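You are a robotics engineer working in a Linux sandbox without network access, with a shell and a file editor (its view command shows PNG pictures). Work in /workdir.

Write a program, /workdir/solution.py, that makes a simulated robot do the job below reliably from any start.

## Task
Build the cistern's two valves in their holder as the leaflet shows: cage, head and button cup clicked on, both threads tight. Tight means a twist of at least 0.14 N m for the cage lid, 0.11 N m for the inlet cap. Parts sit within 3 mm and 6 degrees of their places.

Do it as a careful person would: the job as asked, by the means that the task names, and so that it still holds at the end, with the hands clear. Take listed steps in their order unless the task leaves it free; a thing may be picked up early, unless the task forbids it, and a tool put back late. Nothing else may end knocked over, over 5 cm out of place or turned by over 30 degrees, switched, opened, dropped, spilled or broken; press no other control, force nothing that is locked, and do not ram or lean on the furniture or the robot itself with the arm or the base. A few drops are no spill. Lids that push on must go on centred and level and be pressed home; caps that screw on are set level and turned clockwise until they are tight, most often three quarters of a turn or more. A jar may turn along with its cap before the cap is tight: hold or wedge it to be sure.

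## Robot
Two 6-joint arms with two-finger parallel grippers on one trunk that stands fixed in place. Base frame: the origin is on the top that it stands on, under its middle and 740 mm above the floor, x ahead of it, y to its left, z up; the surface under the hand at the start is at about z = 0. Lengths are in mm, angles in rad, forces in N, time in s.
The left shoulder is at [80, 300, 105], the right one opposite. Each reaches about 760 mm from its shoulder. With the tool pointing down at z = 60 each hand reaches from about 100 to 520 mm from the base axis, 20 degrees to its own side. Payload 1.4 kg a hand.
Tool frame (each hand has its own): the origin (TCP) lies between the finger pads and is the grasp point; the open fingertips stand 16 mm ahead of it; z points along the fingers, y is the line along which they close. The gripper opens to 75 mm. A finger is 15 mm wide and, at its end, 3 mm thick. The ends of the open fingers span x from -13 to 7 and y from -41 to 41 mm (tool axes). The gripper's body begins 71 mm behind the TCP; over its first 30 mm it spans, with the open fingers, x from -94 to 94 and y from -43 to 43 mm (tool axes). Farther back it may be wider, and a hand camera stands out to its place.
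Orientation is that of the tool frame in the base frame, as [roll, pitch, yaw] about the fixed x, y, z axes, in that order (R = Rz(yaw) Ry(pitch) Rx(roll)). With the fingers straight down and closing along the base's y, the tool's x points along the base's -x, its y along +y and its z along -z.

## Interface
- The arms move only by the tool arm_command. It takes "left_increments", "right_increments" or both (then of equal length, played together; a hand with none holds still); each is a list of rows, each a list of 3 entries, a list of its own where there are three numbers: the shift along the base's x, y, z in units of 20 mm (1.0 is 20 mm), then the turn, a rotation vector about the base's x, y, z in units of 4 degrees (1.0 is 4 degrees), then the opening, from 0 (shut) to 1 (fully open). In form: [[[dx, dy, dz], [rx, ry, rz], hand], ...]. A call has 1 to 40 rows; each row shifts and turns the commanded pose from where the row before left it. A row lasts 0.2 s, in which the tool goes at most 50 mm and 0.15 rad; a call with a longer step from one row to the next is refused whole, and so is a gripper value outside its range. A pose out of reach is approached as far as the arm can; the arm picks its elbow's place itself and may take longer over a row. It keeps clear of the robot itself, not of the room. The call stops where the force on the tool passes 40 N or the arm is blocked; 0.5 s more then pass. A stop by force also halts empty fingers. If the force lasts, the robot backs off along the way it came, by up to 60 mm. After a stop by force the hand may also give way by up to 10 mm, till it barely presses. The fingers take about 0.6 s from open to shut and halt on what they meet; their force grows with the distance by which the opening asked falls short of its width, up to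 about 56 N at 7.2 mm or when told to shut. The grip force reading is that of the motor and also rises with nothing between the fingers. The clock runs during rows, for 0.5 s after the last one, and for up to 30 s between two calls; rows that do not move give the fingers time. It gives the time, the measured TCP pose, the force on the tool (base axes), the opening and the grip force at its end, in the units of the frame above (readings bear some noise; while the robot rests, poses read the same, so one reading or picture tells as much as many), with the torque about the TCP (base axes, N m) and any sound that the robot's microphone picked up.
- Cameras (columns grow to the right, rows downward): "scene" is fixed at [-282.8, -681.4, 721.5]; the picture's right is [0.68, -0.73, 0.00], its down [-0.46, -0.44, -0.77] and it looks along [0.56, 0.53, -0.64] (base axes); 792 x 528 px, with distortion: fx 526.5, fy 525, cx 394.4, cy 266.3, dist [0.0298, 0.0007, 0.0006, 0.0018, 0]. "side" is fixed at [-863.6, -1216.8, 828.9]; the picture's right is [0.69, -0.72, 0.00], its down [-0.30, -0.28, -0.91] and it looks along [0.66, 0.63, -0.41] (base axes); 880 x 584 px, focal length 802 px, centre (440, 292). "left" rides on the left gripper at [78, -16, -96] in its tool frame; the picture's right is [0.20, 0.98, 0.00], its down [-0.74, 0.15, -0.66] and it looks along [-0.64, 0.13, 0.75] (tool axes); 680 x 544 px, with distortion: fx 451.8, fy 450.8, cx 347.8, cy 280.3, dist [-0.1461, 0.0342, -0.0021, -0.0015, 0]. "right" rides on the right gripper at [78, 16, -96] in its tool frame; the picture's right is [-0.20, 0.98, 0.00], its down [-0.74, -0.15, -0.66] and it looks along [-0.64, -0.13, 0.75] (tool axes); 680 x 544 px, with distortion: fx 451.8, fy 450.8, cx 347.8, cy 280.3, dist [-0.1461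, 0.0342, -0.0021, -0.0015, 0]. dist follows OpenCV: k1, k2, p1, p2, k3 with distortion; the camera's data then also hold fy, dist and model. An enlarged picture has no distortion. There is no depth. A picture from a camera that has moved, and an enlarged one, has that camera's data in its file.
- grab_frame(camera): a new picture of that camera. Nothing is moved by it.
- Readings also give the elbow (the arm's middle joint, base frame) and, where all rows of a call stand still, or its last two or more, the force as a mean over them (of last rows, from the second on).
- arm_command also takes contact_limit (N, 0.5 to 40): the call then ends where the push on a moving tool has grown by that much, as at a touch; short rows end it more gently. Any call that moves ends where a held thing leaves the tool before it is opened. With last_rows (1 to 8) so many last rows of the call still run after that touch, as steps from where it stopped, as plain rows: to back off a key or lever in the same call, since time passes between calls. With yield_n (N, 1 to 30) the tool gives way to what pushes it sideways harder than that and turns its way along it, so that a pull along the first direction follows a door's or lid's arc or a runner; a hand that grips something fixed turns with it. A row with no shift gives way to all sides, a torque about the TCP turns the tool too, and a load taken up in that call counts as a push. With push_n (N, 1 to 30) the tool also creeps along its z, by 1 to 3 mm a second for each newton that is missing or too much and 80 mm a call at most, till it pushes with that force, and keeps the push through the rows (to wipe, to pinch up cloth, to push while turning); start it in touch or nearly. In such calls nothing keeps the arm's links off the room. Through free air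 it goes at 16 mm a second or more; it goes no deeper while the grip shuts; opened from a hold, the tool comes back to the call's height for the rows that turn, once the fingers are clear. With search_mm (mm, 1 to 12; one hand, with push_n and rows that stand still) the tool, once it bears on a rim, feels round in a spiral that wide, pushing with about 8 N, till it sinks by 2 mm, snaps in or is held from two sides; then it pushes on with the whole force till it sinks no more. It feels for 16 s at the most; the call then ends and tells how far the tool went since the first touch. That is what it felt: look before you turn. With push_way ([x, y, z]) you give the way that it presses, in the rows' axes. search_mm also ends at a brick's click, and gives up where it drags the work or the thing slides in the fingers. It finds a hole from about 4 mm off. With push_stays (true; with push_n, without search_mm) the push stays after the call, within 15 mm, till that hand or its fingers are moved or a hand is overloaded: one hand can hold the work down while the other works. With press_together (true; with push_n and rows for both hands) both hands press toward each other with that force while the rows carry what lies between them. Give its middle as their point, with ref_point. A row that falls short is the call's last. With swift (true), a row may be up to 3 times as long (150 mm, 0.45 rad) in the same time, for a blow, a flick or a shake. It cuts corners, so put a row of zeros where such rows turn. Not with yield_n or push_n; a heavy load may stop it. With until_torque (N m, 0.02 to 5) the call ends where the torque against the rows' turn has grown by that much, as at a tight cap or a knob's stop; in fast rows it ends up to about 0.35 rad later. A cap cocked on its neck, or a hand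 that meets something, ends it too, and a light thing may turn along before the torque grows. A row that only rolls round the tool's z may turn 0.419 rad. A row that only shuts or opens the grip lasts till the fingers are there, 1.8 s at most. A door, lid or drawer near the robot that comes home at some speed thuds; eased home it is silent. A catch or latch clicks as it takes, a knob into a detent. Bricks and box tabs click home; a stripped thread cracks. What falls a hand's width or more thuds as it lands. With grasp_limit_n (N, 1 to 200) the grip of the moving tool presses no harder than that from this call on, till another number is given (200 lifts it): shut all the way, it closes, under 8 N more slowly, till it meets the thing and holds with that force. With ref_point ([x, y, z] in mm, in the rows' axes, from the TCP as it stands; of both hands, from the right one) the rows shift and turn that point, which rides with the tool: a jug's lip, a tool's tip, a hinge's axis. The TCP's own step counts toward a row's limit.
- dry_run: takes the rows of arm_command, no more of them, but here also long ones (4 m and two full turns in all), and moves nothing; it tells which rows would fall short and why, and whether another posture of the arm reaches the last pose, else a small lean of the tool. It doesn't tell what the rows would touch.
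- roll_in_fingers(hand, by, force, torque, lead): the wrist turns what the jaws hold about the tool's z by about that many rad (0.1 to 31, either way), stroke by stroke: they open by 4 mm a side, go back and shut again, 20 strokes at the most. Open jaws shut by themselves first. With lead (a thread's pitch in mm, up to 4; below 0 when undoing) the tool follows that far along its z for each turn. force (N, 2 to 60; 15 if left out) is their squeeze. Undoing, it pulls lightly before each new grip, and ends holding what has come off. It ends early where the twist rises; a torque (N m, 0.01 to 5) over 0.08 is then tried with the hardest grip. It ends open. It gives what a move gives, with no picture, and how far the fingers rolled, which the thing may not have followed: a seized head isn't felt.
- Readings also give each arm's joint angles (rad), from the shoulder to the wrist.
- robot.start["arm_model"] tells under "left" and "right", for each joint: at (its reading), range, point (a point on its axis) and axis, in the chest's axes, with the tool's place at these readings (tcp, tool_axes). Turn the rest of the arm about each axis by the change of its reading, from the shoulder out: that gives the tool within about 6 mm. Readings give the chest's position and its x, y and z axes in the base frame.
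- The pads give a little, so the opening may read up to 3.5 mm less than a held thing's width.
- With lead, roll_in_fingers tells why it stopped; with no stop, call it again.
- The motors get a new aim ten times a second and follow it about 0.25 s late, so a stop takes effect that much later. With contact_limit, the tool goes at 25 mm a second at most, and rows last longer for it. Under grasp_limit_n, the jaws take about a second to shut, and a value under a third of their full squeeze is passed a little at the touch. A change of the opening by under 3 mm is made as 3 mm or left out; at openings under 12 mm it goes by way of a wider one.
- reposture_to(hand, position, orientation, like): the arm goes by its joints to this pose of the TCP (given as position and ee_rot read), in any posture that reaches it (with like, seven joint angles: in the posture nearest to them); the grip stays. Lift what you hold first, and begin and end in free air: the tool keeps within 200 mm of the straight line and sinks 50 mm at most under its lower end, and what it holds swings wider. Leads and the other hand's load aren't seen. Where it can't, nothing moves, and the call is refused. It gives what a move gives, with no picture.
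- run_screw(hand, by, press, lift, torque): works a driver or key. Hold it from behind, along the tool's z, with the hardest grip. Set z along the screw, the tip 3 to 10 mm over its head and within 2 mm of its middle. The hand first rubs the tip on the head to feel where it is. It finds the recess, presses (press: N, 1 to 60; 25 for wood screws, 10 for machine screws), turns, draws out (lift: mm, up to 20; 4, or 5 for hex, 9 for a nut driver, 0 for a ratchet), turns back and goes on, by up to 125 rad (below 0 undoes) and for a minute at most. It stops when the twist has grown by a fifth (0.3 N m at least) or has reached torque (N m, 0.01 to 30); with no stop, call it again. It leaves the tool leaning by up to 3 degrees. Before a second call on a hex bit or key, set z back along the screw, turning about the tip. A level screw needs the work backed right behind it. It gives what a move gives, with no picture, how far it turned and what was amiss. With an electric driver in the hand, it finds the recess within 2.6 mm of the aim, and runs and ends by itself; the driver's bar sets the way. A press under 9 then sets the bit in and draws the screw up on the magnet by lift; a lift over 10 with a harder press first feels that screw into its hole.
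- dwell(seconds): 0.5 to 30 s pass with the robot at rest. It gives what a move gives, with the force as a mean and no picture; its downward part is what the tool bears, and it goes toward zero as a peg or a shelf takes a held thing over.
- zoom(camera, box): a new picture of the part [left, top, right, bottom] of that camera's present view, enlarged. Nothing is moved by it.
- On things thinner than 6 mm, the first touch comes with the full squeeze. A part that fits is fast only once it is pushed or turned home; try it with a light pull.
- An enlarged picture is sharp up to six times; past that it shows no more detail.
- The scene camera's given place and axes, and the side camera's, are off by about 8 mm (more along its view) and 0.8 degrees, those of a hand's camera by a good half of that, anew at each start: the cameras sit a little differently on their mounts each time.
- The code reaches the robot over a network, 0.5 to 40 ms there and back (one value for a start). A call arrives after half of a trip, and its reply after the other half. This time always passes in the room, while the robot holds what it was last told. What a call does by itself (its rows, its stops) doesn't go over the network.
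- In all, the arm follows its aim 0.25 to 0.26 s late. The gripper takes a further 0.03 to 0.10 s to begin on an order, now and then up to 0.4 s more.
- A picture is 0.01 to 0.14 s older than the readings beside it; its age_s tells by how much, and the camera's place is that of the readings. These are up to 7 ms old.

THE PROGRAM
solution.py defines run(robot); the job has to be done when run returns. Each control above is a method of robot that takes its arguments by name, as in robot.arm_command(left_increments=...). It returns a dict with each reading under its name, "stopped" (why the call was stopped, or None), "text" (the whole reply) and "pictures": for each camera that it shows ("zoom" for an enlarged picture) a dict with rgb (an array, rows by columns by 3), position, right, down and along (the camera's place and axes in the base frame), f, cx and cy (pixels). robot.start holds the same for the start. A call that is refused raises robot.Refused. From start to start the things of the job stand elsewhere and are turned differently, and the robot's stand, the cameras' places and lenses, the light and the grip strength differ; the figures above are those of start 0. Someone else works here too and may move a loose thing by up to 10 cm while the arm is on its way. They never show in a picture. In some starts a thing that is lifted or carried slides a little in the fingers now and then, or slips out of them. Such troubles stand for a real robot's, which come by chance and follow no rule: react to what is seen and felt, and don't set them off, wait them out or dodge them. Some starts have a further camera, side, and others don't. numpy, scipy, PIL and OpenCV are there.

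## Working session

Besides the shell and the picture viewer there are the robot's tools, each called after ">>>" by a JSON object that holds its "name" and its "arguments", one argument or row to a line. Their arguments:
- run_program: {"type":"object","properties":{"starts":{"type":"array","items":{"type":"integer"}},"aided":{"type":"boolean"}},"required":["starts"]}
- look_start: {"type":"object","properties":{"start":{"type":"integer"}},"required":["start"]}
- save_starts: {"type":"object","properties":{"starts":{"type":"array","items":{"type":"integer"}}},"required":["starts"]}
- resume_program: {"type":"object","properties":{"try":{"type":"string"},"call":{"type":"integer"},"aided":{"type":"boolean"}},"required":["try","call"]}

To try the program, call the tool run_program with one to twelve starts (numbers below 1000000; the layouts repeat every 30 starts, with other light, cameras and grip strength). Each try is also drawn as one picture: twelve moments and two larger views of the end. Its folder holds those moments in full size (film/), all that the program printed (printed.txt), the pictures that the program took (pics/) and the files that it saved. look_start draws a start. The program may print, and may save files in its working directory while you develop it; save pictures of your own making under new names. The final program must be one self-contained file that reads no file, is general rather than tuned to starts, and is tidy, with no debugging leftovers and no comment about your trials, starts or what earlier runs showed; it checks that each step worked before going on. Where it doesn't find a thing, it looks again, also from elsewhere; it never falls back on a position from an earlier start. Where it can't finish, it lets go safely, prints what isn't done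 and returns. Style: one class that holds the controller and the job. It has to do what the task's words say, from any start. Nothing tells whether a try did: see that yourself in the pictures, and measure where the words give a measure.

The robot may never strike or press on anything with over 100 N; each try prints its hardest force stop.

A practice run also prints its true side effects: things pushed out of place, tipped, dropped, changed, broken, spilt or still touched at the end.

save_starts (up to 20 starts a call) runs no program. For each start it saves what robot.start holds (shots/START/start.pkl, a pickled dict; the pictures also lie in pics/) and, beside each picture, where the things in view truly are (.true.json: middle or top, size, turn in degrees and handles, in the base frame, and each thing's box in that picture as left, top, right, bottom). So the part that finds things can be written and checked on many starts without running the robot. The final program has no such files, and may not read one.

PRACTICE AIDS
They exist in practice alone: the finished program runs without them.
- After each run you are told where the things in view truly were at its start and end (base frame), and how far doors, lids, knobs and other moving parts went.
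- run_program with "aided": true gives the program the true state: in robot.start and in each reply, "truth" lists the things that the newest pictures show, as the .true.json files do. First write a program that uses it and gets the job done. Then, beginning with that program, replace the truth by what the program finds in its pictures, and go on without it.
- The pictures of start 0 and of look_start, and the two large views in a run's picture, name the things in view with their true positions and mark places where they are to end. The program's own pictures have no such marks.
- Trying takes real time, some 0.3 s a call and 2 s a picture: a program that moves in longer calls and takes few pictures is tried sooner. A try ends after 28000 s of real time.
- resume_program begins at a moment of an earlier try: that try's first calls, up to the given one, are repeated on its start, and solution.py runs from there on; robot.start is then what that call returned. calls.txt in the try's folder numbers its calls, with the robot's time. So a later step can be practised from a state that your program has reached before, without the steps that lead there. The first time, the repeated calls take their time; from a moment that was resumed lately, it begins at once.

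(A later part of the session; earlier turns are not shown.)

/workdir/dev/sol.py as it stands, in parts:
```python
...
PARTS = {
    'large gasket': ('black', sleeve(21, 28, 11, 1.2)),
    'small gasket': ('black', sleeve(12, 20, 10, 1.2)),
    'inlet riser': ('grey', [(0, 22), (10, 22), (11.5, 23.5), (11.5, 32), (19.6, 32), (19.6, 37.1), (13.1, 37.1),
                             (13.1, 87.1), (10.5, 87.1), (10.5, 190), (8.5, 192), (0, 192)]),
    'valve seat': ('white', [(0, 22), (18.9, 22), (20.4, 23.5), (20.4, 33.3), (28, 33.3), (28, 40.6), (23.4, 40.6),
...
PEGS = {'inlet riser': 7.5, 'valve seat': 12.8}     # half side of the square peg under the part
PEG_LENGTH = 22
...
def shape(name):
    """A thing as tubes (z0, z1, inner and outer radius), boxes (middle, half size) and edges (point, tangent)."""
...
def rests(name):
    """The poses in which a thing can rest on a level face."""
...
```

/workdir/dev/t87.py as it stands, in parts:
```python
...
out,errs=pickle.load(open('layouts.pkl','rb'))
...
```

```bash
cd /workdir/runs; for s in 216 230 210 237 221 235 227; do echo "== $s"; awk '/dropped flush seal/{f=1} f' 059_start$s/out.txt | grep -vE "^[0-9]+ +(held|lower|DRY|TEXT|look|way|view)" | cut -c1-150 | head -${N:-13}; done; grep -n "def grasps" -A75 ../src/3_more.py; grep -n "^SOFT\|^TOPPLE\|^THIN\|^RELEASE\|^FIRM\|'flush seal'\|'inlet diaphragm'" ../src/[123]*.py | cut -c1-200
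```

```text
== 216
315 SETBACK dropped flush seal [281.6  79.2 400.7]
316 SETBACK flush seal the held thing left the tool
319 plan flush seal cost 22.7 left h2 t-105 open 66 rest (array([236., 100.]), array([-0.7,  0. , -0.7]))
329 gripped 25.60 42.00 5.70
331 forget flush seal False
331 SETBACK flush seal the fingers missed it
333 forget full flush ring False
333 plan flush seal cost 23.0 left h2 t-105 open 66 rest (array([256., 120.]), array([-0.7,  0. , -0.7]))
339 gripped 25.20 42.00 5.60
341 forget flush seal False
341 SETBACK flush seal the fingers missed it
343 plan flush seal cost 23.5 left h2 t-120 open 66 rest (array([134.,  76.]), array([-0.5,  0.5, -0.7]))
352 gripped 25.10 42.00 6.20
== 230
304 SETBACK dropped flush seal [336.4 114.9 239.6]
305 SETBACK flush seal the held thing left the tool
322 plan flush seal cost 20.5 right h2 t150 open 66 rest (array([326., -56.]), array([ 0.5, -0.5, -0.7]))
331 gripped 26.50 42.00 5.40
333 forget flush seal False
333 SETBACK flush seal the fingers missed it
335 plan flush seal cost 20.4 right h2 t150 open 66 rest (array([ 266., -216.]), array([ 0.5, -0.5, -0.7]))
345 gripped 25.50 42.00 6.20
347 forget flush seal False
347 SETBACK flush seal the fingers missed it
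355 plan flush seal cost 20.3 right h2 t150 open 66 rest (array([ 350., -346.]), array([ 0. ,  0.7, -0.7]))
364 gripped 25.50 42.00 6.70
366 forget flush seal False
== 210
442 SETBACK dropped flush seal [327.6 -56.6 113.3]
443 SETBACK flush seal the held thing left the tool
446 plan flush seal cost 23.1 right h2 t-105 open 66 rest (array([276.,  20.]), array([-0.7,  0. , -0.7]))
456 gripped 27.20 42.00 3.50
458 forget flush seal False
458 SETBACK flush seal the fingers missed it
460 plan flush seal cost 23.0 right h2 t-105 open 66 rest (array([ 236., -160.]), array([-0.7,  0. , -0.7]))
471 gripped 24.80 42.00 5.80
473 forget flush seal False
473 SETBACK flush seal the fingers missed it
476 plan flush seal cost 22.7 right h2 t-105 open 66 rest (array([330., 206.]), array([-0. , -0.7, -0.7]))
486 gripped 25.00 42.00 5.00
488 forget flush seal False
== 237
419 SETBACK dropped flush seal [ 198.3 -400.9   98.3]
420 SETBACK flush seal the held thing left the tool
424 plan flush seal cost 22.1 right h2 t150 open 66 rest (array([244., 180.]), array([ 0.7,  0. , -0.7]))
433 gripped 25.60 42.00 7.20
435 forget flush seal False
435 SETBACK flush seal the fingers missed it
444 plan flush seal cost 21.8 right h2 t150 open 66 rest (array([226., 196.]), array([ 0.5,  0.5, -0.7]))
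453 gripped 25.90 42.00 6.30
455 forget flush seal False
455 SETBACK flush seal the fingers missed it
460 plan flush seal cost 24.3 right h2 t150 open 55 rest (array([230., 194.]), array([ 0. ,  0.7, -0.7]))
469 gripped 24.10 42.00 8.40
471 forget flush seal False
== 221
313 SETBACK dropped flush seal [317.6 -74.9 194.8]
314 SETBACK flush seal the held thing left the tool
317 plan flush seal cost 21.6 right h2 t-105 open 66 rest (array([186., 204.]), array([ 0.5, -0.5, -0.7]))
326 gripped 23.70 42.00 7.40
328 forget flush seal False
328 SETBACK flush seal the fingers missed it
330 plan flush seal cost 22.7 left h2 t-120 open 66 rest (array([306.,  -4.]), array([ 0.5,  0.5, -0.7]))
339 gripped 25.20 42.00 6.60
341 forget flush seal False
341 SETBACK flush seal the fingers missed it
343 plan flush seal cost 21.7 right h2 t-105 open 66 rest (array([294.,  24.]), array([-0.5, -0.5, -0.7]))
353 gripped 24.80 42.00 6.50
355 forget flush seal False
== 235
292 SETBACK dropped flush seal [ 386.  -111.9  198.4]
293 SETBACK flush seal the held thing left the tool
306 forget flush seal True
306 SETBACK flush seal no hand can take it
335 SETBACK flush seal it is nowhere to be seen
341 forget flush seal True
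341 SETBACK flush seal no hand can take it
343 plan flush seal cost 20.8 right h2 t-120 open 66 rest (array([144., -40.]), array([ 0.7,  0. , -0.7]))
354 gripped 25.00 42.00 6.00
356 forget flush seal False
356 SETBACK flush seal the fingers missed it
362 plan flush seal cost 20.6 right h2 t-120 open 66 rest (array([144., -40.]), array([ 0.7,  0. , -0.7]))
368 gripped 25.50 42.00 5.40
== 227
315 SETBACK dropped flush seal [488.5 -90.6 159.6]
316 SETBACK flush seal the held thing left the tool
319 plan flush seal cost 25.7 right h2 t120 open 66 rest (array([124., 100.]), array([ 0.7,  0. , -0.7]))
330 gripped 25.00 42.00 6.30
332 forget flush seal False
332 SETBACK flush seal the fingers missed it
334 forget flush seal True
334 SETBACK flush seal no hand can take it
336 forget flush seal True
336 SETBACK flush seal no hand can take it
340 forget flush seal True
340 SETBACK flush seal no hand can take it
344 forget flush seal True
197:def grasps(name):
198-    """The kinds of hold on a part: the tool's poses in its frame for all spins about its axis, the width between the
199-    fingers and a cost. The cage can also be pinched by the wall at its foot, which reaches farther, and a soft part
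200-    that lies on its head by the rim of its flange."""
201-    tilts = [*range(-150, 1, 15), 15, 25, 35, 44, 50, 56, 65, *range(75, 151, 15)]
202-    holds = [(height, tilt, name in GASKETS, .3 * rank)
203-             for rank, height in enumerate(STEPS[name].holds) for tilt in tilts]
204-    holds += [(3, tilt, True, 0) for tilt in (-135, -143, -150, -158, -165, 165, 172, 180) if name == 'valve cage']
205-    holds += [(2, tilt, False, 6) for tilt in tilts if abs(tilt) > 100 and name in SOFT]
206-    kinds, own, hand = [], pack(solids_of(name, np.eye(4))), hand_spheres('left')
207-    for height, tilt, by_wall, cost in holds:
208-        (radius, thickness), tilt = wall_at(name, height), np.radians(tilt)
209-        ahead = np.clip(5 - 11 * wrap(tilt, np.pi), 0, 5) * by_wall     # or a finger's slanted back would not fit in
210-        for aside in (-radius, radius) if by_wall else (0,):
211-            pads = turn('z', SPINS) @ shift(0, aside, height) @ leaning(0, tilt)
212-            tools = pads @ shift((ahead, 0, 0) - pad_point(name))
213-            width = thickness if by_wall else 2 * radius + thickness
214-            shut = apply(shift(0, 0, -.7) @ tools[0], hand[:, :3] + hand[:, 5:] * (0, width + 5, 0))
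215-            if by_wall or sphere_gaps(shut, hand[:, 3], own, table=False).min() > 0:     # else they meet a wider part
216-                kinds.append((tools, [width], cost + .6 * (abs(tilt) - .25) ** 2 + .8 * (tilt < 0)))
217-    return SimpleNamespace(**dict(zip(('tools', 'width', 'cost'), map(np.array, zip(*kinds)))))
218-
219-
../src/1_base.py:59:    'flush seal': ('red', [(5.6, 1.1), (6.7, 0), (21, 0), (21, 3.8), (9.3, 3.8), (9.3, 16), (6.4, 16), (5.6, 15.2)]),
../src/1_base.py:68:    'inlet diaphragm': ('orange', [(0, 0), (12.4, 0), (13.4, 1), (13.4, 4.2), (6, 4.2), (6, 25.6), (4.9, 26.7),
../src/1_base.py:81:SOFT = ('flush seal', 'inlet diaphragm')            # squashed by the fingers
../src/1_base.py:83:TOPPLE = {'inlet head': 1.9, 'button cup': 1.75, 'flush seal': 1.1}     # let go at that tilt, these tip further upright
../src/1_base.py:84:THIN = 5                                            # a wall that thin can be pinched at any slant
../src/1_base.py:112:    'flush seal': Step('valve seat', 51, 153, 'tight', (12, 14), 5),
../src/1_base.py:118:    'inlet diaphragm': Step('inlet head', 25.7, 38, 'laid', (21,), 8),
../src/1_base.py:127:FIRM = 40                                           # the squeeze on the seal once the rod is through it
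../src/3_more.py:175:RELEASE = 11                # the fingers open by this much to let go
```

```bash
cd /workdir; sed -n 50,128p src/1_base.py; grep -n "def resting" -B1 -A42 src/2_shapes.py
```

```text
# Round parts: colour and half cross section (radius, height), standing the way they are built in.
PARTS = {
    'large gasket': ('black', sleeve(21, 28, 11, 1.2)),
    'small gasket': ('black', sleeve(12, 20, 10, 1.2)),
    'inlet riser': ('grey', [(0, 22), (10, 22), (11.5, 23.5), (11.5, 32), (19.6, 32), (19.6, 37.1), (13.1, 37.1),
                             (13.1, 87.1), (10.5, 87.1), (10.5, 190), (8.5, 192), (0, 192)]),
    'valve seat': ('white', [(0, 22), (18.9, 22), (20.4, 23.5), (20.4, 33.3), (28, 33.3), (28, 40.6), (23.4, 40.6),
                             (23.4, 49.6), (22, 51), (5.1, 51), (5.1, 150.8), (2.9, 153), (0, 153)]),
    'height ring': ('red', [(12.2, 0), (16.9, 0), (16.9, 14), (12.2, 14), (10.9, 12.7), (10.9, 1.3)]),
    'flush seal': ('red', [(5.6, 1.1), (6.7, 0), (21, 0), (21, 3.8), (9.3, 3.8), (9.3, 16), (6.4, 16), (5.6, 15.2)]),
    'lift tube': ('grey', [(5.5, 1.3), (6.8, 0), (17, 0), (17, 3.6), (11, 3.6), (11, 84.7), (9.7, 86), (6.3, 86),
                           (5.5, 85.2)]),
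    'inlet float': ('blue', sleeve(11.3, 27, 48, 2.5, 1.8)),
    'flush float': ('yellow', sleeve(11.6, 21.5, 36, 1.5)),
    'inlet head': ('white', [(0, 19), (11, 19), (11, 1.3), (12.3, 0), (16, 0), (16, 20), (21, 20), (21, 26), (18, 26),
                             (18, 37), (17, 38), (14.8, 38), (14.8, 25), (0, 25)]),
    'valve cage': ('white', [(24.1, 1.4), (25.5, 0), (28, 0), (28, 106), (24, 106), (24, 119), (23, 120), (20, 120),
                             (20, 104), (24.1, 104)]),
    'inlet diaphragm': ('orange', [(0, 0), (12.4, 0), (13.4, 1), (13.4, 4.2), (6, 4.2), (6, 25.6), (4.9, 26.7),
                                   (0, 26.7)]),
    'inlet cap': ('grey', [(0, 27), (7, 27), (7, 12.8), (18.5, 12.8), (18.5, 1.2), (19.7, 0), (22.5, 0), (22.5, 15),
                           (11, 15), (11, 28.6), (9.6, 30), (0, 30)]),
    'cage lid': ('blue', [(9, 12.6), (24.5, 12.6), (24.5, 1), (25.5, 0), (28, 0), (28, 15.5), (13, 15.5), (13, 26.8),
                          (11.8, 28), (9, 28)]),
    'button cup': ('chrome', [(0, 13), (13.5, 13), (13.5, 1.2), (14.7, 0), (16.8, 0), (16.8, 14), (25, 14), (25, 27),
                              (22.8, 27), (21.6, 25.8), (21.6, 15.1), (0, 15.1)]),
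    'full flush ring': ('chrome', sleeve(9.4, 21, 22, 1.3, 1.3)),
    'half flush stud': ('green', [(0, 0), (7.5, 0), (8.9, 1.4), (8.9, 29.6), (7.5, 31), (0, 31)]),
}
PEGS = {'inlet riser': 7.5, 'valve seat': 12.8}     # half side of the square peg under the part
PEG_LENGTH = 22
SOFT = ('flush seal', 'inlet diaphragm')            # squashed by the fingers
GASKETS = ('large gasket', 'small gasket')          # soft rings, taken by their wall
TOPPLE = {'inlet head': 1.9, 'button cup': 1.75, 'flush seal': 1.1}     # let go at that tilt, these tip further upright
THIN = 5                                            # a wall that thin can be pinched at any slant
HOLDER_TOP, BLOCK_TOP = 40, 26
FLUSH, INLET = 68, -68                              # the sockets along the holder, whose x axis points to the leaflet
BLOCKS = {'flush block': 14, 'inlet block': 8.5}    # spare stands beside the holder: half side of the socket
LEAFLET_WIDTH, LEAFLET_HEIGHT, LEAFLET_LEAN = 425, 305, .54


class Step(NamedTuple):
    on: str             # what the part goes on
    seat: float         # the height of its foot there, once it is home
    entry: float        # the height at which the two first meet
    joint: str          # laid, peg, slid, tight, click or thread
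    holds: tuple        # the heights at which the fingers may take it
    force: float        # their squeeze
    y: float = 0

    @property
    def rise(self):
        return self.entry - self.seat


# The leaflet's steps in their order.
STEPS = {
    'large gasket': Step('holder', HOLDER_TOP, 43, 'laid', (7.8,), 10, FLUSH),
    'small gasket': Step('holder', HOLDER_TOP, 43, 'laid', (7.5,), 10, INLET),
    'inlet riser': Step('holder', 18, 50, 'peg', (70, 100, 120, 140, 160), 40, INLET),
    'valve seat': Step('holder', 18, 51, 'peg', (100, 85, 115, 70, 130), 40, FLUSH),
    'height ring': Step('inlet riser', 87, 192, 'slid', (8,), 20),
    'flush seal': Step('valve seat', 51, 153, 'tight', (12, 14), 5),
    'lift tube': Step('valve seat', 67, 153, 'slid', (45, 60, 72), 25),
    'inlet float': Step('inlet riser', 101, 192, 'slid', (28, 38), 20),
    'flush float': Step('lift tube', 3.6, 86, 'slid', (20, 28), 20),
    'inlet head': Step('inlet riser', 173.7, 192, 'click', (23, 33.5), 45),
    'valve cage': Step('valve seat', 41, 153, 'click', (75, 90, 60), 45),
    'inlet diaphragm': Step('inlet head', 25.7, 38, 'laid', (21,), 8),
    'inlet cap': Step('inlet head', 26.5, 52.4, 'thread', (8, 22.5), 17),
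    'cage lid': Step('valve cage', 107.4, 120, 'thread', (8, 22.5), 17),
    'button cup': Step('cage lid', 15.5, 28, 'click', (19,), 45),
    'full flush ring': Step('button cup', 15.1, 27, 'laid', (19, 11), 20),
    'half flush stud': Step('full flush ring', 0, 22, 'laid', (28, 16), 15),
}

PERCH = 4                                           # the seal is first set this far down on its rod
FIRM = 40                                           # the squeeze on the seal once the rod is through it
TIGHT = {'inlet cap': .11, 'cage lid': .14}         # the twist that is asked for, N m
115-
116:def resting(name, tilt):
117-    """A part tilted on a level face, its middle over the origin."""
118-    rim = np.array(PARTS[name][1] + [(PEGS.get(name, 0), 0 if name in PEGS else shape(name).height / 2)], float)
119-    pose = turn('y', tilt) @ shift(-shape(name).middle)
120-    return shift(0, 0, -apply(pose, np.insert(rim, 1, 0, 1))[:, 2].min()) @ pose
121-
122-
123-@lru_cache(None)
124-def rests(name):
125-    """The poses in which a thing can rest on a level face."""
126-    if name not in PARTS:
127-        return {'upright': np.eye(4)}
128-    tubes, tilts = shape(name).tubes, np.radians(np.arange(30, 156))
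129-    bottom, top, inner, outer = np.r_[tubes, [[0, PEG_LENGTH, 0, PEGS.get(name, 0) * 1.13]]].T
130-    centre = np.average((bottom + top) / 2, weights=(top - bottom) * (outer ** 2 - inner ** 2))
131-    high = [apply(resting(name, tilt), (0, 0, centre))[2] for tilt in tilts]
132-    lows = sorted((i for i in range(1, len(tilts) - 1) if high[i - 1] > high[i] <= high[i + 1]), key=high.__getitem__)
133-    states = {'upright': 0, **dict(zip(('lying', 'leaning'), tilts[lows]))}
134-    if name not in PEGS and not np.allclose(tubes[:, 2:], tubes[::-1, 2:]):
135-        states['upside down'] = np.pi
136-    return {label: resting(name, tilt) for label, tilt in states.items()}
137-
138-
139-def may_lean(name, pose):
140-    """Is a loose thing's tilt uncertain? Even upright, a part on a narrow peg may lean on something."""
141-    return abs(pose[2, 2]) < .99 or name in PEGS
142-
143-
144-# ---------------------------------------------------------------- pictures
145-
146-@lru_cache(None)
147-def hue_tables():
148-    """For each hue, how well every pair of log ratios matches it; shine pales a colour, shade deepens it."""
149-    grid = np.stack(np.meshgrid(*[np.arange(-128, 128) / 64] * 2, indexing='ij'), -1)
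150-    plain, match = np.array(HUES['plain']), {}
151-    for name, hue in HUES.items():
152-        way = hue - plain + 1e-6
153-        low, high = {'table': (.8, 1.6), 'wood': (.65, 1.5)}.get(name, (.55, 1.6))
154-        along = np.clip((grid - plain) @ way / (way @ way), low, high)
155-        match[name] = 1 / (.03 + norm(grid - plain - along[..., None] * way)) ** 4
156-    return {name: (m / sum(match.values())).astype(np.float32) for name, m in match.items()}
157-
158-
```

```bash
cd /workdir/runs; awk '/dropped cage lid/{f=1} f' 059_start224/out.txt | grep -vE "^[0-9]+ +(held|lower|DRY|TEXT|look|way|view)" | cut -c1-150 | head -12;  awk '/dropped inlet diaphragm/{f=1} f' 059_start219/out.txt | grep -vE "^[0-9]+ +(held|lower|DRY|TEXT|look|way|view)" | cut -c1-150 | head -8; awk '/dropped inlet head/{f=1} f' 059_start212/out.txt | head -3; cat ../dev/mv.py; grep -n "    def \|^def " ../src/5_see.py
```

```text
832 SETBACK dropped cage lid [ 260.6 -272.4  172. ]
833 SETBACK cage lid the held thing left the tool
837 plan cage lid cost 10.3 right h8 t150 open 75 rest (array([256., 160.]), array([1., 0., 0.]))
846 gripped 54.70 56.00 13.30
861 forget cage lid False
862 plan cage lid cost 10.5 left h8 t150 open 75 rest (array([ 240., -110.]), array([ 0.7, -0.7,  0. ]))
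867 forget cage lid True
867 SETBACK cage lid it does not look as expected
870 plan cage lid cost 10.4 left h8 t150 open 75 rest (array([420., 190.]), array([0.7, 0.7, 0. ]))
880 gripped 55.20 56.00 13.80
889 forget cage lid False
890 plan cage lid cost 9.9 left h8 t-135 open 75 rest (array([240., 170.]), array([-0.7, -0.7,  0. ]))
635 SETBACK dropped inlet diaphragm [ 441.4 -345.4  233.8]
636 SETBACK inlet diaphragm the held thing left the tool
651 forget inlet diaphragm True
651 SETBACK inlet diaphragm no hand can take it
679 SETBACK inlet diaphragm it is nowhere to be seen
687 check 0.15 0.18
687 askew 0.13 0.18
713 forget inlet diaphragm True
617 SETBACK dropped inlet head [ 156.2 -536.8  108.8]
618 SETBACK inlet head the held thing left the tool
647 forget button cup False
import sys; from mont import *
run=sys.argv[1]; run=min(glob.glob(f'/workdir/runs/{run}*'),key=len) if '/' not in run else run
a,b=(int(sys.argv[2]),int(sys.argv[3])) if len(sys.argv)>3 else (0,9999)
fs=[f for f in sorted(glob.glob(run+'/v/*.jpg')) if a<=int(f.split('/')[-1][:4])<=b]
if len(sys.argv)>4: fs=[f for f in fs if f.endswith(tuple(x+'.jpg' for x in sys.argv[4].split(',')))]
n=len(fs); cols=2 if n<=4 else 3 if n<=9 else 4 if n<=16 else 6 if n<=36 else 8; w=min(680,1640//cols)
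mont([cv2.imread(f)[:480,:,::-1] for f in fs],[f.split('/')[-1][:-4] for f in fs],cols,w,w*480//680); print(n)
3:    def take_view(self, hand, around=None):
25:    def zoom_box(self, hand, point):
35:    def place_view(self, view):
40:    def add_thing(self, name, pose, sigma):
47:    def note(self, view, thing, relative, offset, spread):
55:    def add_sighting(self, view, thing, fit):
66:    def adjust(self, view):
78:        def spread_over(values, columns, total):
116:    def obstacles(self):
126:    def doubt(self, view):
132:    def doubt_about(self, view, things):
146:    def fit_near(self, view, name, pose, doubt, loose=False):
151:    def fit_afresh(self, view, name, pose, doubt, loose):
169:    def track(self, view, thing, doubt):
188:    def follow(self, view):
208:    def tell_ends(self, view, fit):
217:    def forget(self, name, mistrust=False):
224:    def missing(self):
228:    def observe(self, hand):
244:    def proposals(self, view, name, match, state, level):
277:    def level_at(self, spots):
286:    def on_table(self, spots, radius=0):
297:    def search(self, view, names):
350:    def seen_bare(self, points):
359:    def find_leaflet(self):
375:    def grip_frame(self):
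381:    def fit_in_hand(self, view, frame, squash):
387:        def fit_from(start):
390:        def merit(fit):
407:    def fit_from_aside(self, view, pose, squash):
412:        def fit_from(start):
425:    def note_held(self, view, pose):
432:    def measure_held(self, watch=None):
464:    def viewpoints_among(self, hand, q):
474:    def viewpoints_for(self, hand, spot):
483:    def take_post(self, hand, q, cost, keep_off=(), on_the_way=(), suits=lambda q: True):
498:    def suspect(self, spot, radius, weight):
502:    def worth(self):
513:    def survey(self, needed, views):
542:    def gain(self, hand, pool, height, cells, weight):
558:    def make_way(self, hand, tools, spot, radius=25, square=False):
585:        def leaves_room(q):
599:    def watch(self, hand, spot=None):
```

```bash
cd /workdir/runs; awk '/dropped cage lid/{f=1} f' 059_start224/out.txt | grep -vE "^[0-9]+ +(held|lower|DRY|TEXT|look|way|view)" | cut -c1-150 | sed -n 13,26p; cd ../dev; python mv.py 059_start224 830 905; sed -n 169,358p ../src/5_see.py
```

```text
899 gripped 55.20 56.00 14.80
911 forget cage lid False
913 plan cage lid cost 11.1 left h8 t-135 open 75 rest (array([320.,  70.]), array([0.7, 0.7, 0. ]))
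922 gripped 55.20 56.00 15.50
931 forget cage lid False
932 plan cage lid cost 9.6 left h8 t-135 open 75 rest (array([260., 150.]), array([0.7, 0.7, 0. ]))
938 gripped 55.20 56.00 13.70
947 forget cage lid False
949 plan cage lid cost 11.2 left h8 t150 open 75 rest (array([ 130., -106.]), array([-0., -1.,  0.]))
958 gripped 54.70 56.00 14.80
967 forget cage lid False
969 plan cage lid cost 13.9 left h8 t150 open 75 rest (array([576., 180.]), array([1., 0., 0.]))
979 gripped 55.20 56.00 14.40
992 forget cage lid False
25
    def track(self, view, thing, doubt):
        """Fits a known thing where it is expected."""
        name, pose, model = thing.name, thing.pose, shape(thing.name)
        if not thing.hits and name not in self.built:
            doubt = 16
        points = apply(inverse(view.pose) @ pose, model.edges[::9, :3])
        within = pixels_at(view.fingers.view(np.uint8), project(view, points), 2) < 2
        if not (within & (points[:, 2] > 60) & (points[:, 2] < 1.3 * view.f)).any():
            return None
        if doubt > 6:
            steps = np.mgrid[-doubt:doubt + .1:2, -doubt:doubt + .1:2].reshape(2, -1).T
            poses = shift(steps @ view.pose[:3, :2].T) @ pose
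            score = rank_poses(view, name, poses, matching(view, name))
            pose = poses[(score - .003 * norm(steps)).argmax()]
        fit, loose = self.fit_near(view, name, pose, doubt), may_lean(name, pose)
        if fit and name not in self.built and (not thing.hits or loose and quality(fit) < SURE):
            fit = max(fit, self.fit_afresh(view, name, pose, max(doubt, 8), loose) or fit, key=quality)
        return fit

    def follow(self, view):
        """Measures the known things anew; gives the fits, good or bad, by name. The wider a thing has to be sought,
        the better it must match; those that do then narrow the search for the others."""
        fits, waiting = {}, list(self.known.values())
        while waiting:
            count, unsure = len(self.sightings), []
            for thing, doubt in zip(waiting, self.doubt_about(view, waiting)):
                fits[thing.name] = fit = self.track(view, thing, doubt)
                if fit and quality(fit) >= (TRACKED if doubt < 6 else FOUND if thing.name in PARTS else SURE):
                    if quality(fit) > FOUND and doubt < 6 and norm(fit.pose[:3, 2] - thing.pose[:3, 2]) > .08:
                        thing = self.known[thing.name] = self.add_thing(thing.name, fit.pose, LOOSE)
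                    self.add_sighting(view, thing, fit)
                elif fit and doubt >= 6:
                    unsure.append(thing)
            if len(self.sightings) == count:
                break
            self.adjust(view)
            waiting = unsure
        return {name: fit for name, fit in fits.items() if fit}

    def tell_ends(self, view, fit):
        """From afar the ends of the lying cage look alike; this turns it round if a close view speaks for that."""
        pose = self.known[fit.name].pose
        turned = [self.fit_near(view, fit.name, pose @ shift(0, 0, top) @ turn('y', np.pi), 6)
                  for _, top, _ in drums(fit.name)]
        best = max(filter(None, [fit, *turned]), key=lambda f: f.support)
        if best.rim > .7 and best.support > fit.support + .04 * len(fit.uv):
            self.known[fit.name] = self.add_thing(fit.name, best.pose, LOOSE)

    def forget(self, name, mistrust=False):
        """A thing is no longer where it was; the place is still kept off until it is found again. If what was seen
        there is mistrusted, only a sure sighting will bring it back."""
        self.last_seen[name] = self.known.pop(name)
        self.decoys += [self.last_seen[name]] * mistrust
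        self.suspect(self.last_seen[name].pose[:3, 3], 150, 4)

    def missing(self):
        return [name for name in ('holder', *BLOCKS, *PARTS)
                if name not in self.known and not (self.held and self.held.name == name)]

    def observe(self, hand):
        """Takes a picture, measures the known things in it anew and searches it for the missing ones."""
        view = self.take_view(hand)
        view.fits = self.follow(view)
        for name, fit in view.fits.items():
            loose = name not in ('holder', *self.built)
            if loose and fit.share > .7 and quality(fit) < DOUBTED and view.shot.index is not None:
                self.known[name].misses += 1 + (fit.filled < .15)
                if self.known[name].misses > 1:
                    self.forget(name)
        if not self.held:
            for group in (['holder'], BLOCKS, PARTS):
                if group is not BLOCKS or 'holder' in self.known:       # an end of the holder looks like a block
                    self.search(view, [name for name in self.missing() if name in group])
        return view

    def proposals(self, view, name, match, state, level):
        """The poses, resting on a level face, that best explain the matching pixels."""
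        model, rest = shape(name), shift(0, 0, level) @ rests(name)[state]
        tilted = abs(rest[2, 2]) < .99
        big = model.colour == 'wood' or tilted and model.height > 60
        pixels = np.mgrid[0:match.shape[1]:8 if big else 4, 0:match.shape[0]:8 if big else 4].reshape(2, -1).T
        size = int(min(model.radius, 12 if big else 30) * 2.5)
        pixels = pixels[cv2.blur(np.nan_to_num(match), (size, size))[pixels[:, 1], pixels[:, 0]] > (.4 if big else .1)]
        rays = np.c_[(pixels - view.centre) / view.f, np.ones(len(pixels))] @ view.pose[:3, :3].T
        depth = (apply(rest, model.middle)[2] - view.pose[2, 3]) / np.minimum(rays[:, 2], -1e-6)
        spots = (view.pose[:3, 3] + rays * depth[:, None])[(depth > 80) & (depth < 600)] * (1, 1, 0)
        spots = spots[self.on_table(spots, min(model.radius, 28))]
        spots = spots[self.level_at(spots) == level]
        cells = np.rint(spots / (12 if name == 'holder' else 5 if big else 2))
        spots = spots[np.unique(cells @ (1e4, 1, 0), return_index=True)[1]]
        angles = np.radians(np.arange(-70, 71, 5) if name == 'holder' else np.arange(0, 90, 10) if name in BLOCKS
                            else np.arange(0, 360, 7.5 if big else 20) if tilted else [0])
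        spots = spots[::len(spots) * len(angles) // 30000 + 1]
        poses = (shift(spots)[:, None] @ (turn('z', angles) @ rest)).reshape(-1, 4, 4)
        score = rank_poses(view, name, poses, match) if len(poses) else np.zeros(1)
        for _ in range(6 if name == 'holder' else 3):
            if score.max() < .3:
                break
            pose = poses[score.argmax()]
            middle = apply(pose, model.middle)
            same_way = poses[:, :3, 2] @ pose[:3, 2] > 0
            score[(norm(apply(poses, model.middle) - middle) < min(model.radius, 30)) & same_way] = 0
            if big:
                x, y, angle = np.mgrid[-8:8.1:2, -8:8.1:2, -.08:.081:.02].reshape(3, -1)
                nearby = shift(middle) @ shift(x, y, 0) @ turn('z', angle) @ shift(-middle) @ pose
                pose = nearby[rank_poses(view, name, nearby, match).argmax()]
            yield pose

    def level_at(self, spots):
        """The height of the face that a thing would rest on at each spot: the table's, the holder's or a block's."""
        level = np.zeros(len(spots))
        for thing in (self.known[name] for name in ('holder', *BLOCKS) if name in self.known):
            box, = shape(thing.name).boxes
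            over = (abs(apply(inverse(thing.pose), spots) - box[:3])[:, :2] < box[3:5]).all(1)
            level[over] = shape(thing.name).height
        return level

    def on_table(self, spots, radius=0):
        """Which spots lie where the job's things of that radius can be."""
        ok = (spots[:, 0] > -20) & (spots[:, 0] < 900) & (abs(spots[:, 1]) < 850)
        if 'holder' in self.known:
            spots = apply(inverse(self.known['holder'].pose), spots)
            ok &= (abs(spots[:, 1]) < 620) & (spots[:, 0] > -480) & (spots[:, 0] < 385)
        if self.leaflet:
            x, y, _ = apply(inverse(self.leaflet.place), spots).T
            ok &= (x < 5 - .8 * radius) | (abs(y) > LEAFLET_WIDTH / 2)
        return ok

    def search(self, view, names):
        """Looks for things whose place is not known and notes those that match well."""
        unknown = view.fingers.astype(np.uint8)
        for thing in self.known.values():
            points = apply(inverse(view.pose) @ thing.pose, shape(thing.name).edges[::5, :3])
            if points[:, 2].min() > 30 and (thing.name in PARTS or set(names) & set(BLOCKS)):
                cv2.fillConvexPoly(unknown, np.int32(cv2.convexHull(np.float32(project(view, points)))), 1)
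        fits = []
        for name in names:
            match = colour_map(view, shape(name).colour) * (1 - unknown)
            if name != 'holder':            # floor, wall and furniture are broader than any part
                small = cv2.resize(np.uint8(match > .5), None, fx=.25, fy=.25, interpolation=cv2.INTER_NEAREST)
                broad = cv2.morphologyEx(small, cv2.MORPH_OPEN, np.ones((45, 45), np.uint8), borderValue=0)
                match *= 1 - cv2.resize(broad, match.shape[::-1], interpolation=cv2.INTER_NEAREST)
            if match.sum() < 150:
                continue
            match = np.where(unknown, np.float32('nan'), match)
            astray = name in self.astray
            states = [state for state in rests(name)
                      if astray or state == 'upright' or state != 'upside down' and shape(name).height > 100]
            for state, level in product(states, (0, HOLDER_TOP, BLOCK_TOP) if astray else (0,)):
                for pose in self.proposals(view, name, match, state, level):
                    fit = self.fit_afresh(view, name, pose, self.doubt(view), may_lean(name, pose))
                    if not fit or quality(fit) < TRACKED:
                        continue
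                    fit.state, fit.level, middle = state, level, apply(fit.pose, shape(name).middle)
                    strict = (name == 'holder' or shape(name).height > 100 and not astray
                              or shape(name).colour == 'chrome' and state != 'upright' and fit.free < .7
                              or any(d.name == name and norm((d.pose - fit.pose)[:3, 3]) < 30 for d in self.decoys))
                    needed = SURE if strict else FOUND
                    if quality(fit) * min(1, .3 + fit.share) >= needed and (fit.free > .25 or level):
                        fits.append(fit)
                    elif not any(hint.name == name and norm(hint.spot - middle) < 50 for hint in self.hints):
                        self.hints.append(SimpleNamespace(name=name, spot=middle, worth=quality(fit)))
        taken = []
        for fit in sorted(fits, key=lambda f: -quality(f) - .001 * shape(f.name).height):
            hull = cv2.convexHull(np.float32(fit.uv))
            if fit.name in self.known or any(cv2.intersectConvexConvex(hull, other)[0] > .6 * cv2.contourArea(hull)
                                             for other in taken):
                continue
            taken.append(hull)
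            self.known[fit.name] = thing = self.add_thing(fit.name, fit.pose, LOOSE)
            self.last_seen.pop(fit.name, None)
            self.hints = [hint for hint in self.hints if hint.name != fit.name]
            x, y, _ = apply(fit.pose, shape(fit.name).middle)
            rest = unspun(shift(x, y, fit.level) @ heading(fit.pose) @ rests(fit.name)[fit.state], fit.pose)
            if norm(change(rest, fit.pose)[:3]) < .16:
                thing.prior = rest
                thing.sigma = LYING if abs(rest[2, 2]) < .99 else ON_PEG if fit.name in PEGS else STANDING
            self.add_sighting(view, thing, fit)
        if taken:
            self.adjust(view)

    def seen_bare(self, points):
        """For points on the table: has a picture of the survey shown the bare table there?"""
        bare = np.zeros(len(points), bool)
        for glimpse in self.glimpses:
            self.place_view(glimpse)
            near = apply(inverse(glimpse.pose), points)
            bare |= pixels_at(glimpse.bare, project(glimpse, near), False) & (near[:, 2] > 30) & (norm(near) < 650)
        return bare
```

View /workdir/pics/m1.png

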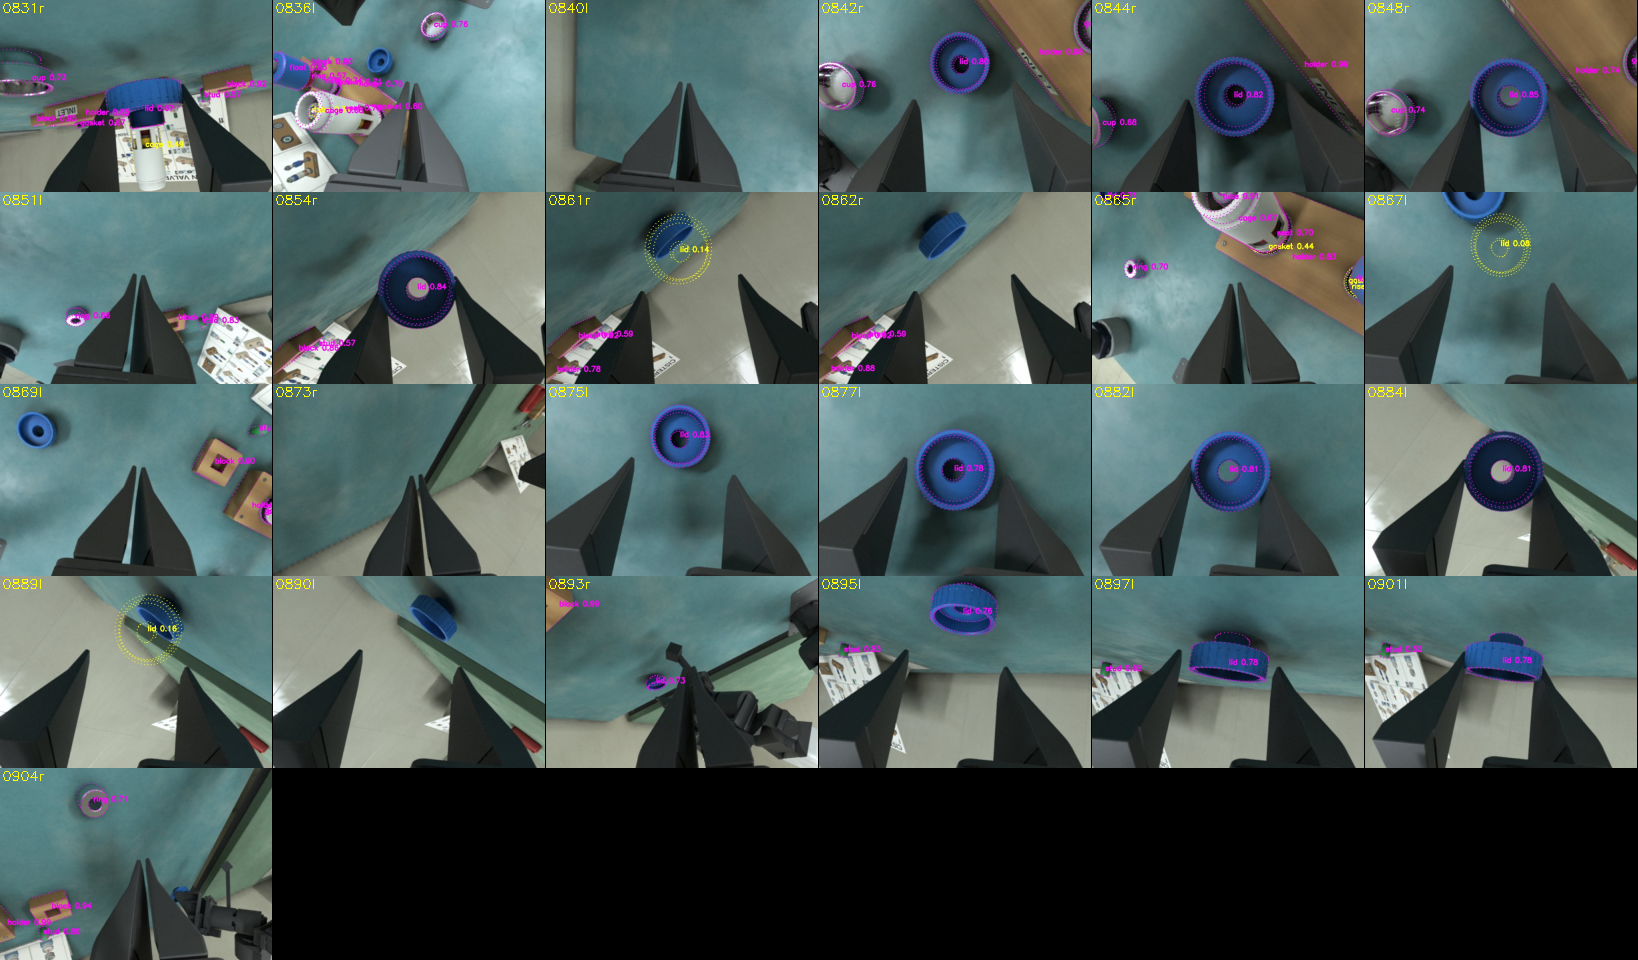

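```bash
cd /workdir/dev; export OMP_NUM_THREADS=1; grep -n "rests(\|TOPPLE\|'lying'\|'leaning'" ../src/*.py | cut -c1-170; cat > t95.py <<'EOF'
from sol import *
from scipy.spatial import ConvexHull
for name in PARTS:
    tubes=shape(name).tubes
    bottom, top, inner, outer = np.r_[tubes, [[0, PEG_LENGTH, 0, PEGS.get(name, 0) * 1.13]]].T
    c = np.average((bottom + top) / 2, weights=(top - bottom) * (outer ** 2 - inner ** 2))
    rim=np.array(PARTS[name][1]+[(PEGS.get(name,0),0 if name in PEGS else shape(name).height/2)],float)
    pts=np.r_[rim,rim*(-1,1)]; h=pts[ConvexHull(pts).vertices]; out=[]
    for a,b in zip(h,np.roll(h,-1,0)):
        d=b-a; L=np.hypot(*d); d/=L; n=np.array([d[1],-d[0]])
        if n[0]<-1e-6 or L<3: continue
        s=(np.array([0,c])-a)@d; H=(a-np.array([0,c]))@n
        out.append('%3.0f[%.0f,%.0f]'%(np.degrees(np.arctan2(n[0],-n[1])),np.degrees(np.arctan2(s,H)),np.degrees(np.arctan2(L-s,H))))
    print('%-16s c%.1f'%(name,c),{k:round(np.degrees(np.arccos(v[2,2]))) for k,v in rests(name).items() if k not in('upright','upside down')},*out)
EOF
python t95.py; cat t93.py; sed -n 375,462p ../src/5_see.py
```

```text
../src/1_base.py:83:TOPPLE = {'inlet head': 1.9, 'button cup': 1.75, 'flush seal': 1.1}     # let go at that tilt, these tip further upright
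../src/2_shapes.py:124:def rests(name):
../src/2_shapes.py:133:    states = {'upright': 0, **dict(zip(('lying', 'leaning'), tilts[lows]))}
../src/5_see.py:246:        model, rest = shape(name), shift(0, 0, level) @ rests(name)[state]
../src/5_see.py:315:            states = [state for state in rests(name)
../src/5_see.py:342:            rest = unspun(shift(x, y, fit.level) @ heading(fit.pose) @ rests(fit.name)[fit.state], fit.pose)
../src/6_plan.py:80:    def free_rests(self, name, pose):
../src/6_plan.py:88:        states = [np.eye(4)] * (name != 'inlet riser') + [rests(name)['lying']] * int(pose[2, 2] < .7)
../src/6_plan.py:89:        if name in TOPPLE and pose[2, 2] < -.6:
../src/6_plan.py:90:            states.append(resting(name, TOPPLE[name]))
../src/6_plan.py:142:        if bound > 6 and not on and (stops := self.free_rests(name, pose)):
../src/7_act.py:456:        for rest in self.free_rests(self.held.name, origin) + [origin]:
large gasket     c5.5 {'lying': 90} 180[78,78]   0[78,78]  90[9,9]
small gasket     c5.0 {'lying': 90} 180[75,75]   0[75,75]  90[11,11]
inlet riser      c90.5 {'lying': 93}  69[65,-51]  90[71,-70]  93[73,81] 180[5,5]   0[5,5]
valve seat       c39.3 {'lying': 101, 'leaning': 90}  65[47,12]  90[12,3] 102[9,76] 135[-42,44] 180[1,1]   0[18,18]
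height ring      c7.0 {'lying': 90}   0[68,68]  90[22,22] 180[68,68]
flush seal       c4.3 {'lying': 134}   0[78,78]  90[12,-1] 134[45,8] 180[38,38]
lift tube        c39.9 {'lying': 94}   0[23,23]  90[67,-65]  94[69,72] 180[12,12]
inlet float      c24.0 {'lying': 90} 180[46,46]   0[46,46]  45[-1,6]  90[39,39] 135[6,-1]
flush float      c18.0 {'lying': 90} 180[48,48]   0[48,48]  90[38,38]
inlet head       c19.2 {'lying': 76}   0[40,40]  76[36,16]  90[-2,18] 105[-3,29] 180[42,42]
valve cage       c60.0 {'lying': 90}   0[25,25]  90[65,59] 107[-42,51] 180[21,21]
inlet diaphragm  c9.0 {'lying': 109}  90[31,-20] 109[39,51] 180[15,15]   0[54,54]
inlet cap        c12.9 {'lying': 130, 'leaning': 90}   0[60,60]  90[30,5] 130[35,15] 180[29,29]
cage lid         c12.3 {'lying': 90}   0[66,66]  90[24,6] 142[46,1] 180[37,37]
button cup       c14.9 {'lying': 59, 'leaning': 90}  90[2,26] 180[64,64]   0[48,48]  60[11,28]
full flush ring  c11.0 {'lying': 90} 180[61,61]   0[61,61]  90[25,25]
half flush stud  c15.5 {'lying': 90}   0[26,26]  90[58,58] 180[26,26]
"chains of plans for parts that lie any way up"
from t87 import *
rng=np.random.default_rng(1)
for name in list(STEPS)[int(sys.argv[1])::2] if sys.argv[1].isdigit() else sys.argv[1:]:
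  for state,rest in rests(name).items():
    if state=='upright': continue
    res=[]
    while len(res)<12:
        n=int(rng.integers(30)); b=upto(n,0,name); t=b.known[name]
        c=b.known['holder'].pose[:3,3]*(1,1,0)+(rng.uniform(-250,0),rng.uniform(-300,300),0); pose=shift(c)@turn('z',rng.uniform(0,7))@rest
        balls=part_spheres(name); mid=apply(pose,balls[:,:3]); mid[:,2]=np.maximum(mid[:,2],8)
        if sphere_gaps(mid,balls[:,3],pack(b.scenery(name)),table=False).min()<15 or min(norm((c-x)[:2]) for x in ARM_BASE.values())<130: continue
        t.pose=pose; s=''
        for i in range(7):
            try: p=b.plan(name)
            except Setback: s+='x'; continue
            if p.rest is None: s+='!'; break
            t.pose=p.rest; s+='U' if p.rest[2,2]>.99 else 'L'
        res.append(s)
    print(name,'|',state,'%.2f'%rest[2,2],res,flush=True)
    def grip_frame(self):
        """The frame at the pads that IN_HAND refers to, in the tool's frame."""
        frame, axis = shift(pad_point(self.held.name)), unit(self.held.grip[:3, 2] * (1, 0, 1))
        frame[:3, :3] = np.c_[np.cross((0, 1, 0), axis), (0, 1, 0), axis]
        return frame

    def fit_in_hand(self, view, frame, squash):
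        """Fits the held part. If that goes badly it may have slid in the fingers; the farther from where it was taken,
        the better the fit has to be for that to be believed."""
        held, pose = self.held, view.tool @ self.held.grip
        taken, mirrors = unspun(view.tool @ held.taken, pose), shape(held.name).colour == 'chrome'

        def fit_from(start):
            return fit_shape(view, held.name, start, frame, IN_HAND, self.obstacles(), squash=squash)

        def merit(fit):
            slip = change(frame, unspun(fit.pose, taken) @ inverse(taken) @ frame)
            return quality(fit) - min(norm(slip * (15, 15, 15, 1, 1, 1)) * (.012 if mirrors else .006), .17)

        fit = fit_from(pose)
        if fit and merit(fit) >= FOUND:
            return fit
        a, x, z = np.mgrid[-1.5:1.51:.05, -9:9.1:3, -24:24.1:3].reshape(3, -1)
        starts = frame @ twist(np.c_[0 * a, a, 0 * a, x, 0 * a, z]) @ inverse(frame) @ pose
        score = rank_poses(view, held.name, starts, matching(view, held.name)) - .1 * abs(a)
        near = twist([(0, a, 0, x, 0, z) for a in (-.15, 0, .15) for x in (-4, 4) for z in (-7, 0, 7)])
        starts = [taken, *starts[np.argsort(-score)[:6]], *frame @ near @ inverse(frame) @ pose]
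        slid = max(filter(None, map(fit_from, starts)), key=merit, default=None)
        if slid and merit(slid) > max(TRACKED - .03, merit(fit) + .06 if fit else 0):
            fit, held.grip = slid, inverse(view.tool) @ slid.pose
        return fit

    def fit_from_aside(self, view, pose, squash):
        """Fits the held part in the other hand's picture, which shows best if it has slid along its axis, and how its
        peg is turned."""
        name = self.held.name

        def fit_from(start):
            sigma = (.04, .04, .15, 3, 3, 3)
            return fit_shape(view, name, start, shift(start[:3, 3]), sigma, self.obstacles(), 4, squash)

        fit = best_fit(fit_from, view, pose, (3.5,))
        if fit and quality(fit) < FOUND + .05:
            slid = best_fit(fit_from, view, pose, (), np.arange(-24.5, 25, 7))
            fit = slid if slid and quality(slid) > max(FOUND, quality(fit) + .12) else fit
        peg = np.vstack(rectangle(*[PEGS.get(name, 0)] * 2, 2, trim=-1))[:, :3]
        if fit and name in PEGS and hidden(view, apply(fit.pose, peg), self.obstacles()).mean() < .65:
            return best_spin(fit_from, fit)
        return fit

    def note_held(self, view, pose):
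        """Notes the held part at a pose, with the play that it has in the fingers."""
        thing = self.add_thing(self.held.name, pose, (1, 1, 1, 100, 100, 100))
        carry = adjoint(inverse(pose @ shift(shape(thing.name).middle)) @ view.tool @ self.grip_frame())
        self.note(view, thing, inverse(view.pose) @ pose, np.zeros(6), carry * np.square(IN_HAND) @ carry.T)
        return thing

    def measure_held(self, watch=None):
        """Measures the held part in the fingers and against the things around it; the other hand's camera helps
        where it watches that point."""
        held, other = self.held, other_hand(self.held.hand)
        view = self.observe(held.hand)
        frame = view.tool @ self.grip_frame()
        narrowed = min(1, (self.width(held.hand) + .5) / held.width) if held.name in SOFT else 1
        squash = view.tool @ np.diag([1, narrowed, 1, 1]) @ inverse(view.tool)

        view.fits[held.name] = fit = self.fit_in_hand(view, frame, squash)
        thing = self.note_held(view, view.tool @ held.grip)
        if fit and quality(fit) >= TRACKED:
            self.add_sighting(view, thing, fit)
        self.adjust(view)
        held.grip = inverse(view.tool) @ thing.pose
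        if watch is not None and self.watching[other]:
            side = self.watch(other, watch)
            side.fits[held.name] = fit = self.fit_from_aside(side, thing.pose, squash)
            if fit and quality(fit) >= TRACKED:
                slid = (inverse(thing.pose) @ fit.pose)[2, 3]
                if abs(slid) > 5 or held.name in PEGS and abs(change(thing.pose, fit.pose)[:3] @ fit.pose[:3, 2]) > .12:
                    pose = unspun(thing.pose, fit.pose) @ shift(0, 0, slid * (abs(slid) > 5))
                    thing, held.taken = self.note_held(view, pose), inverse(view.tool) @ pose
                self.add_sighting(side, thing, fit)
                self.adjust(side)
            self.play[held.hand] = view.shot.play
            self.place_view(view)
            held.grip = inverse(view.tool) @ thing.pose
        return thing

    # ------------------------------------------------------------ looking around
```

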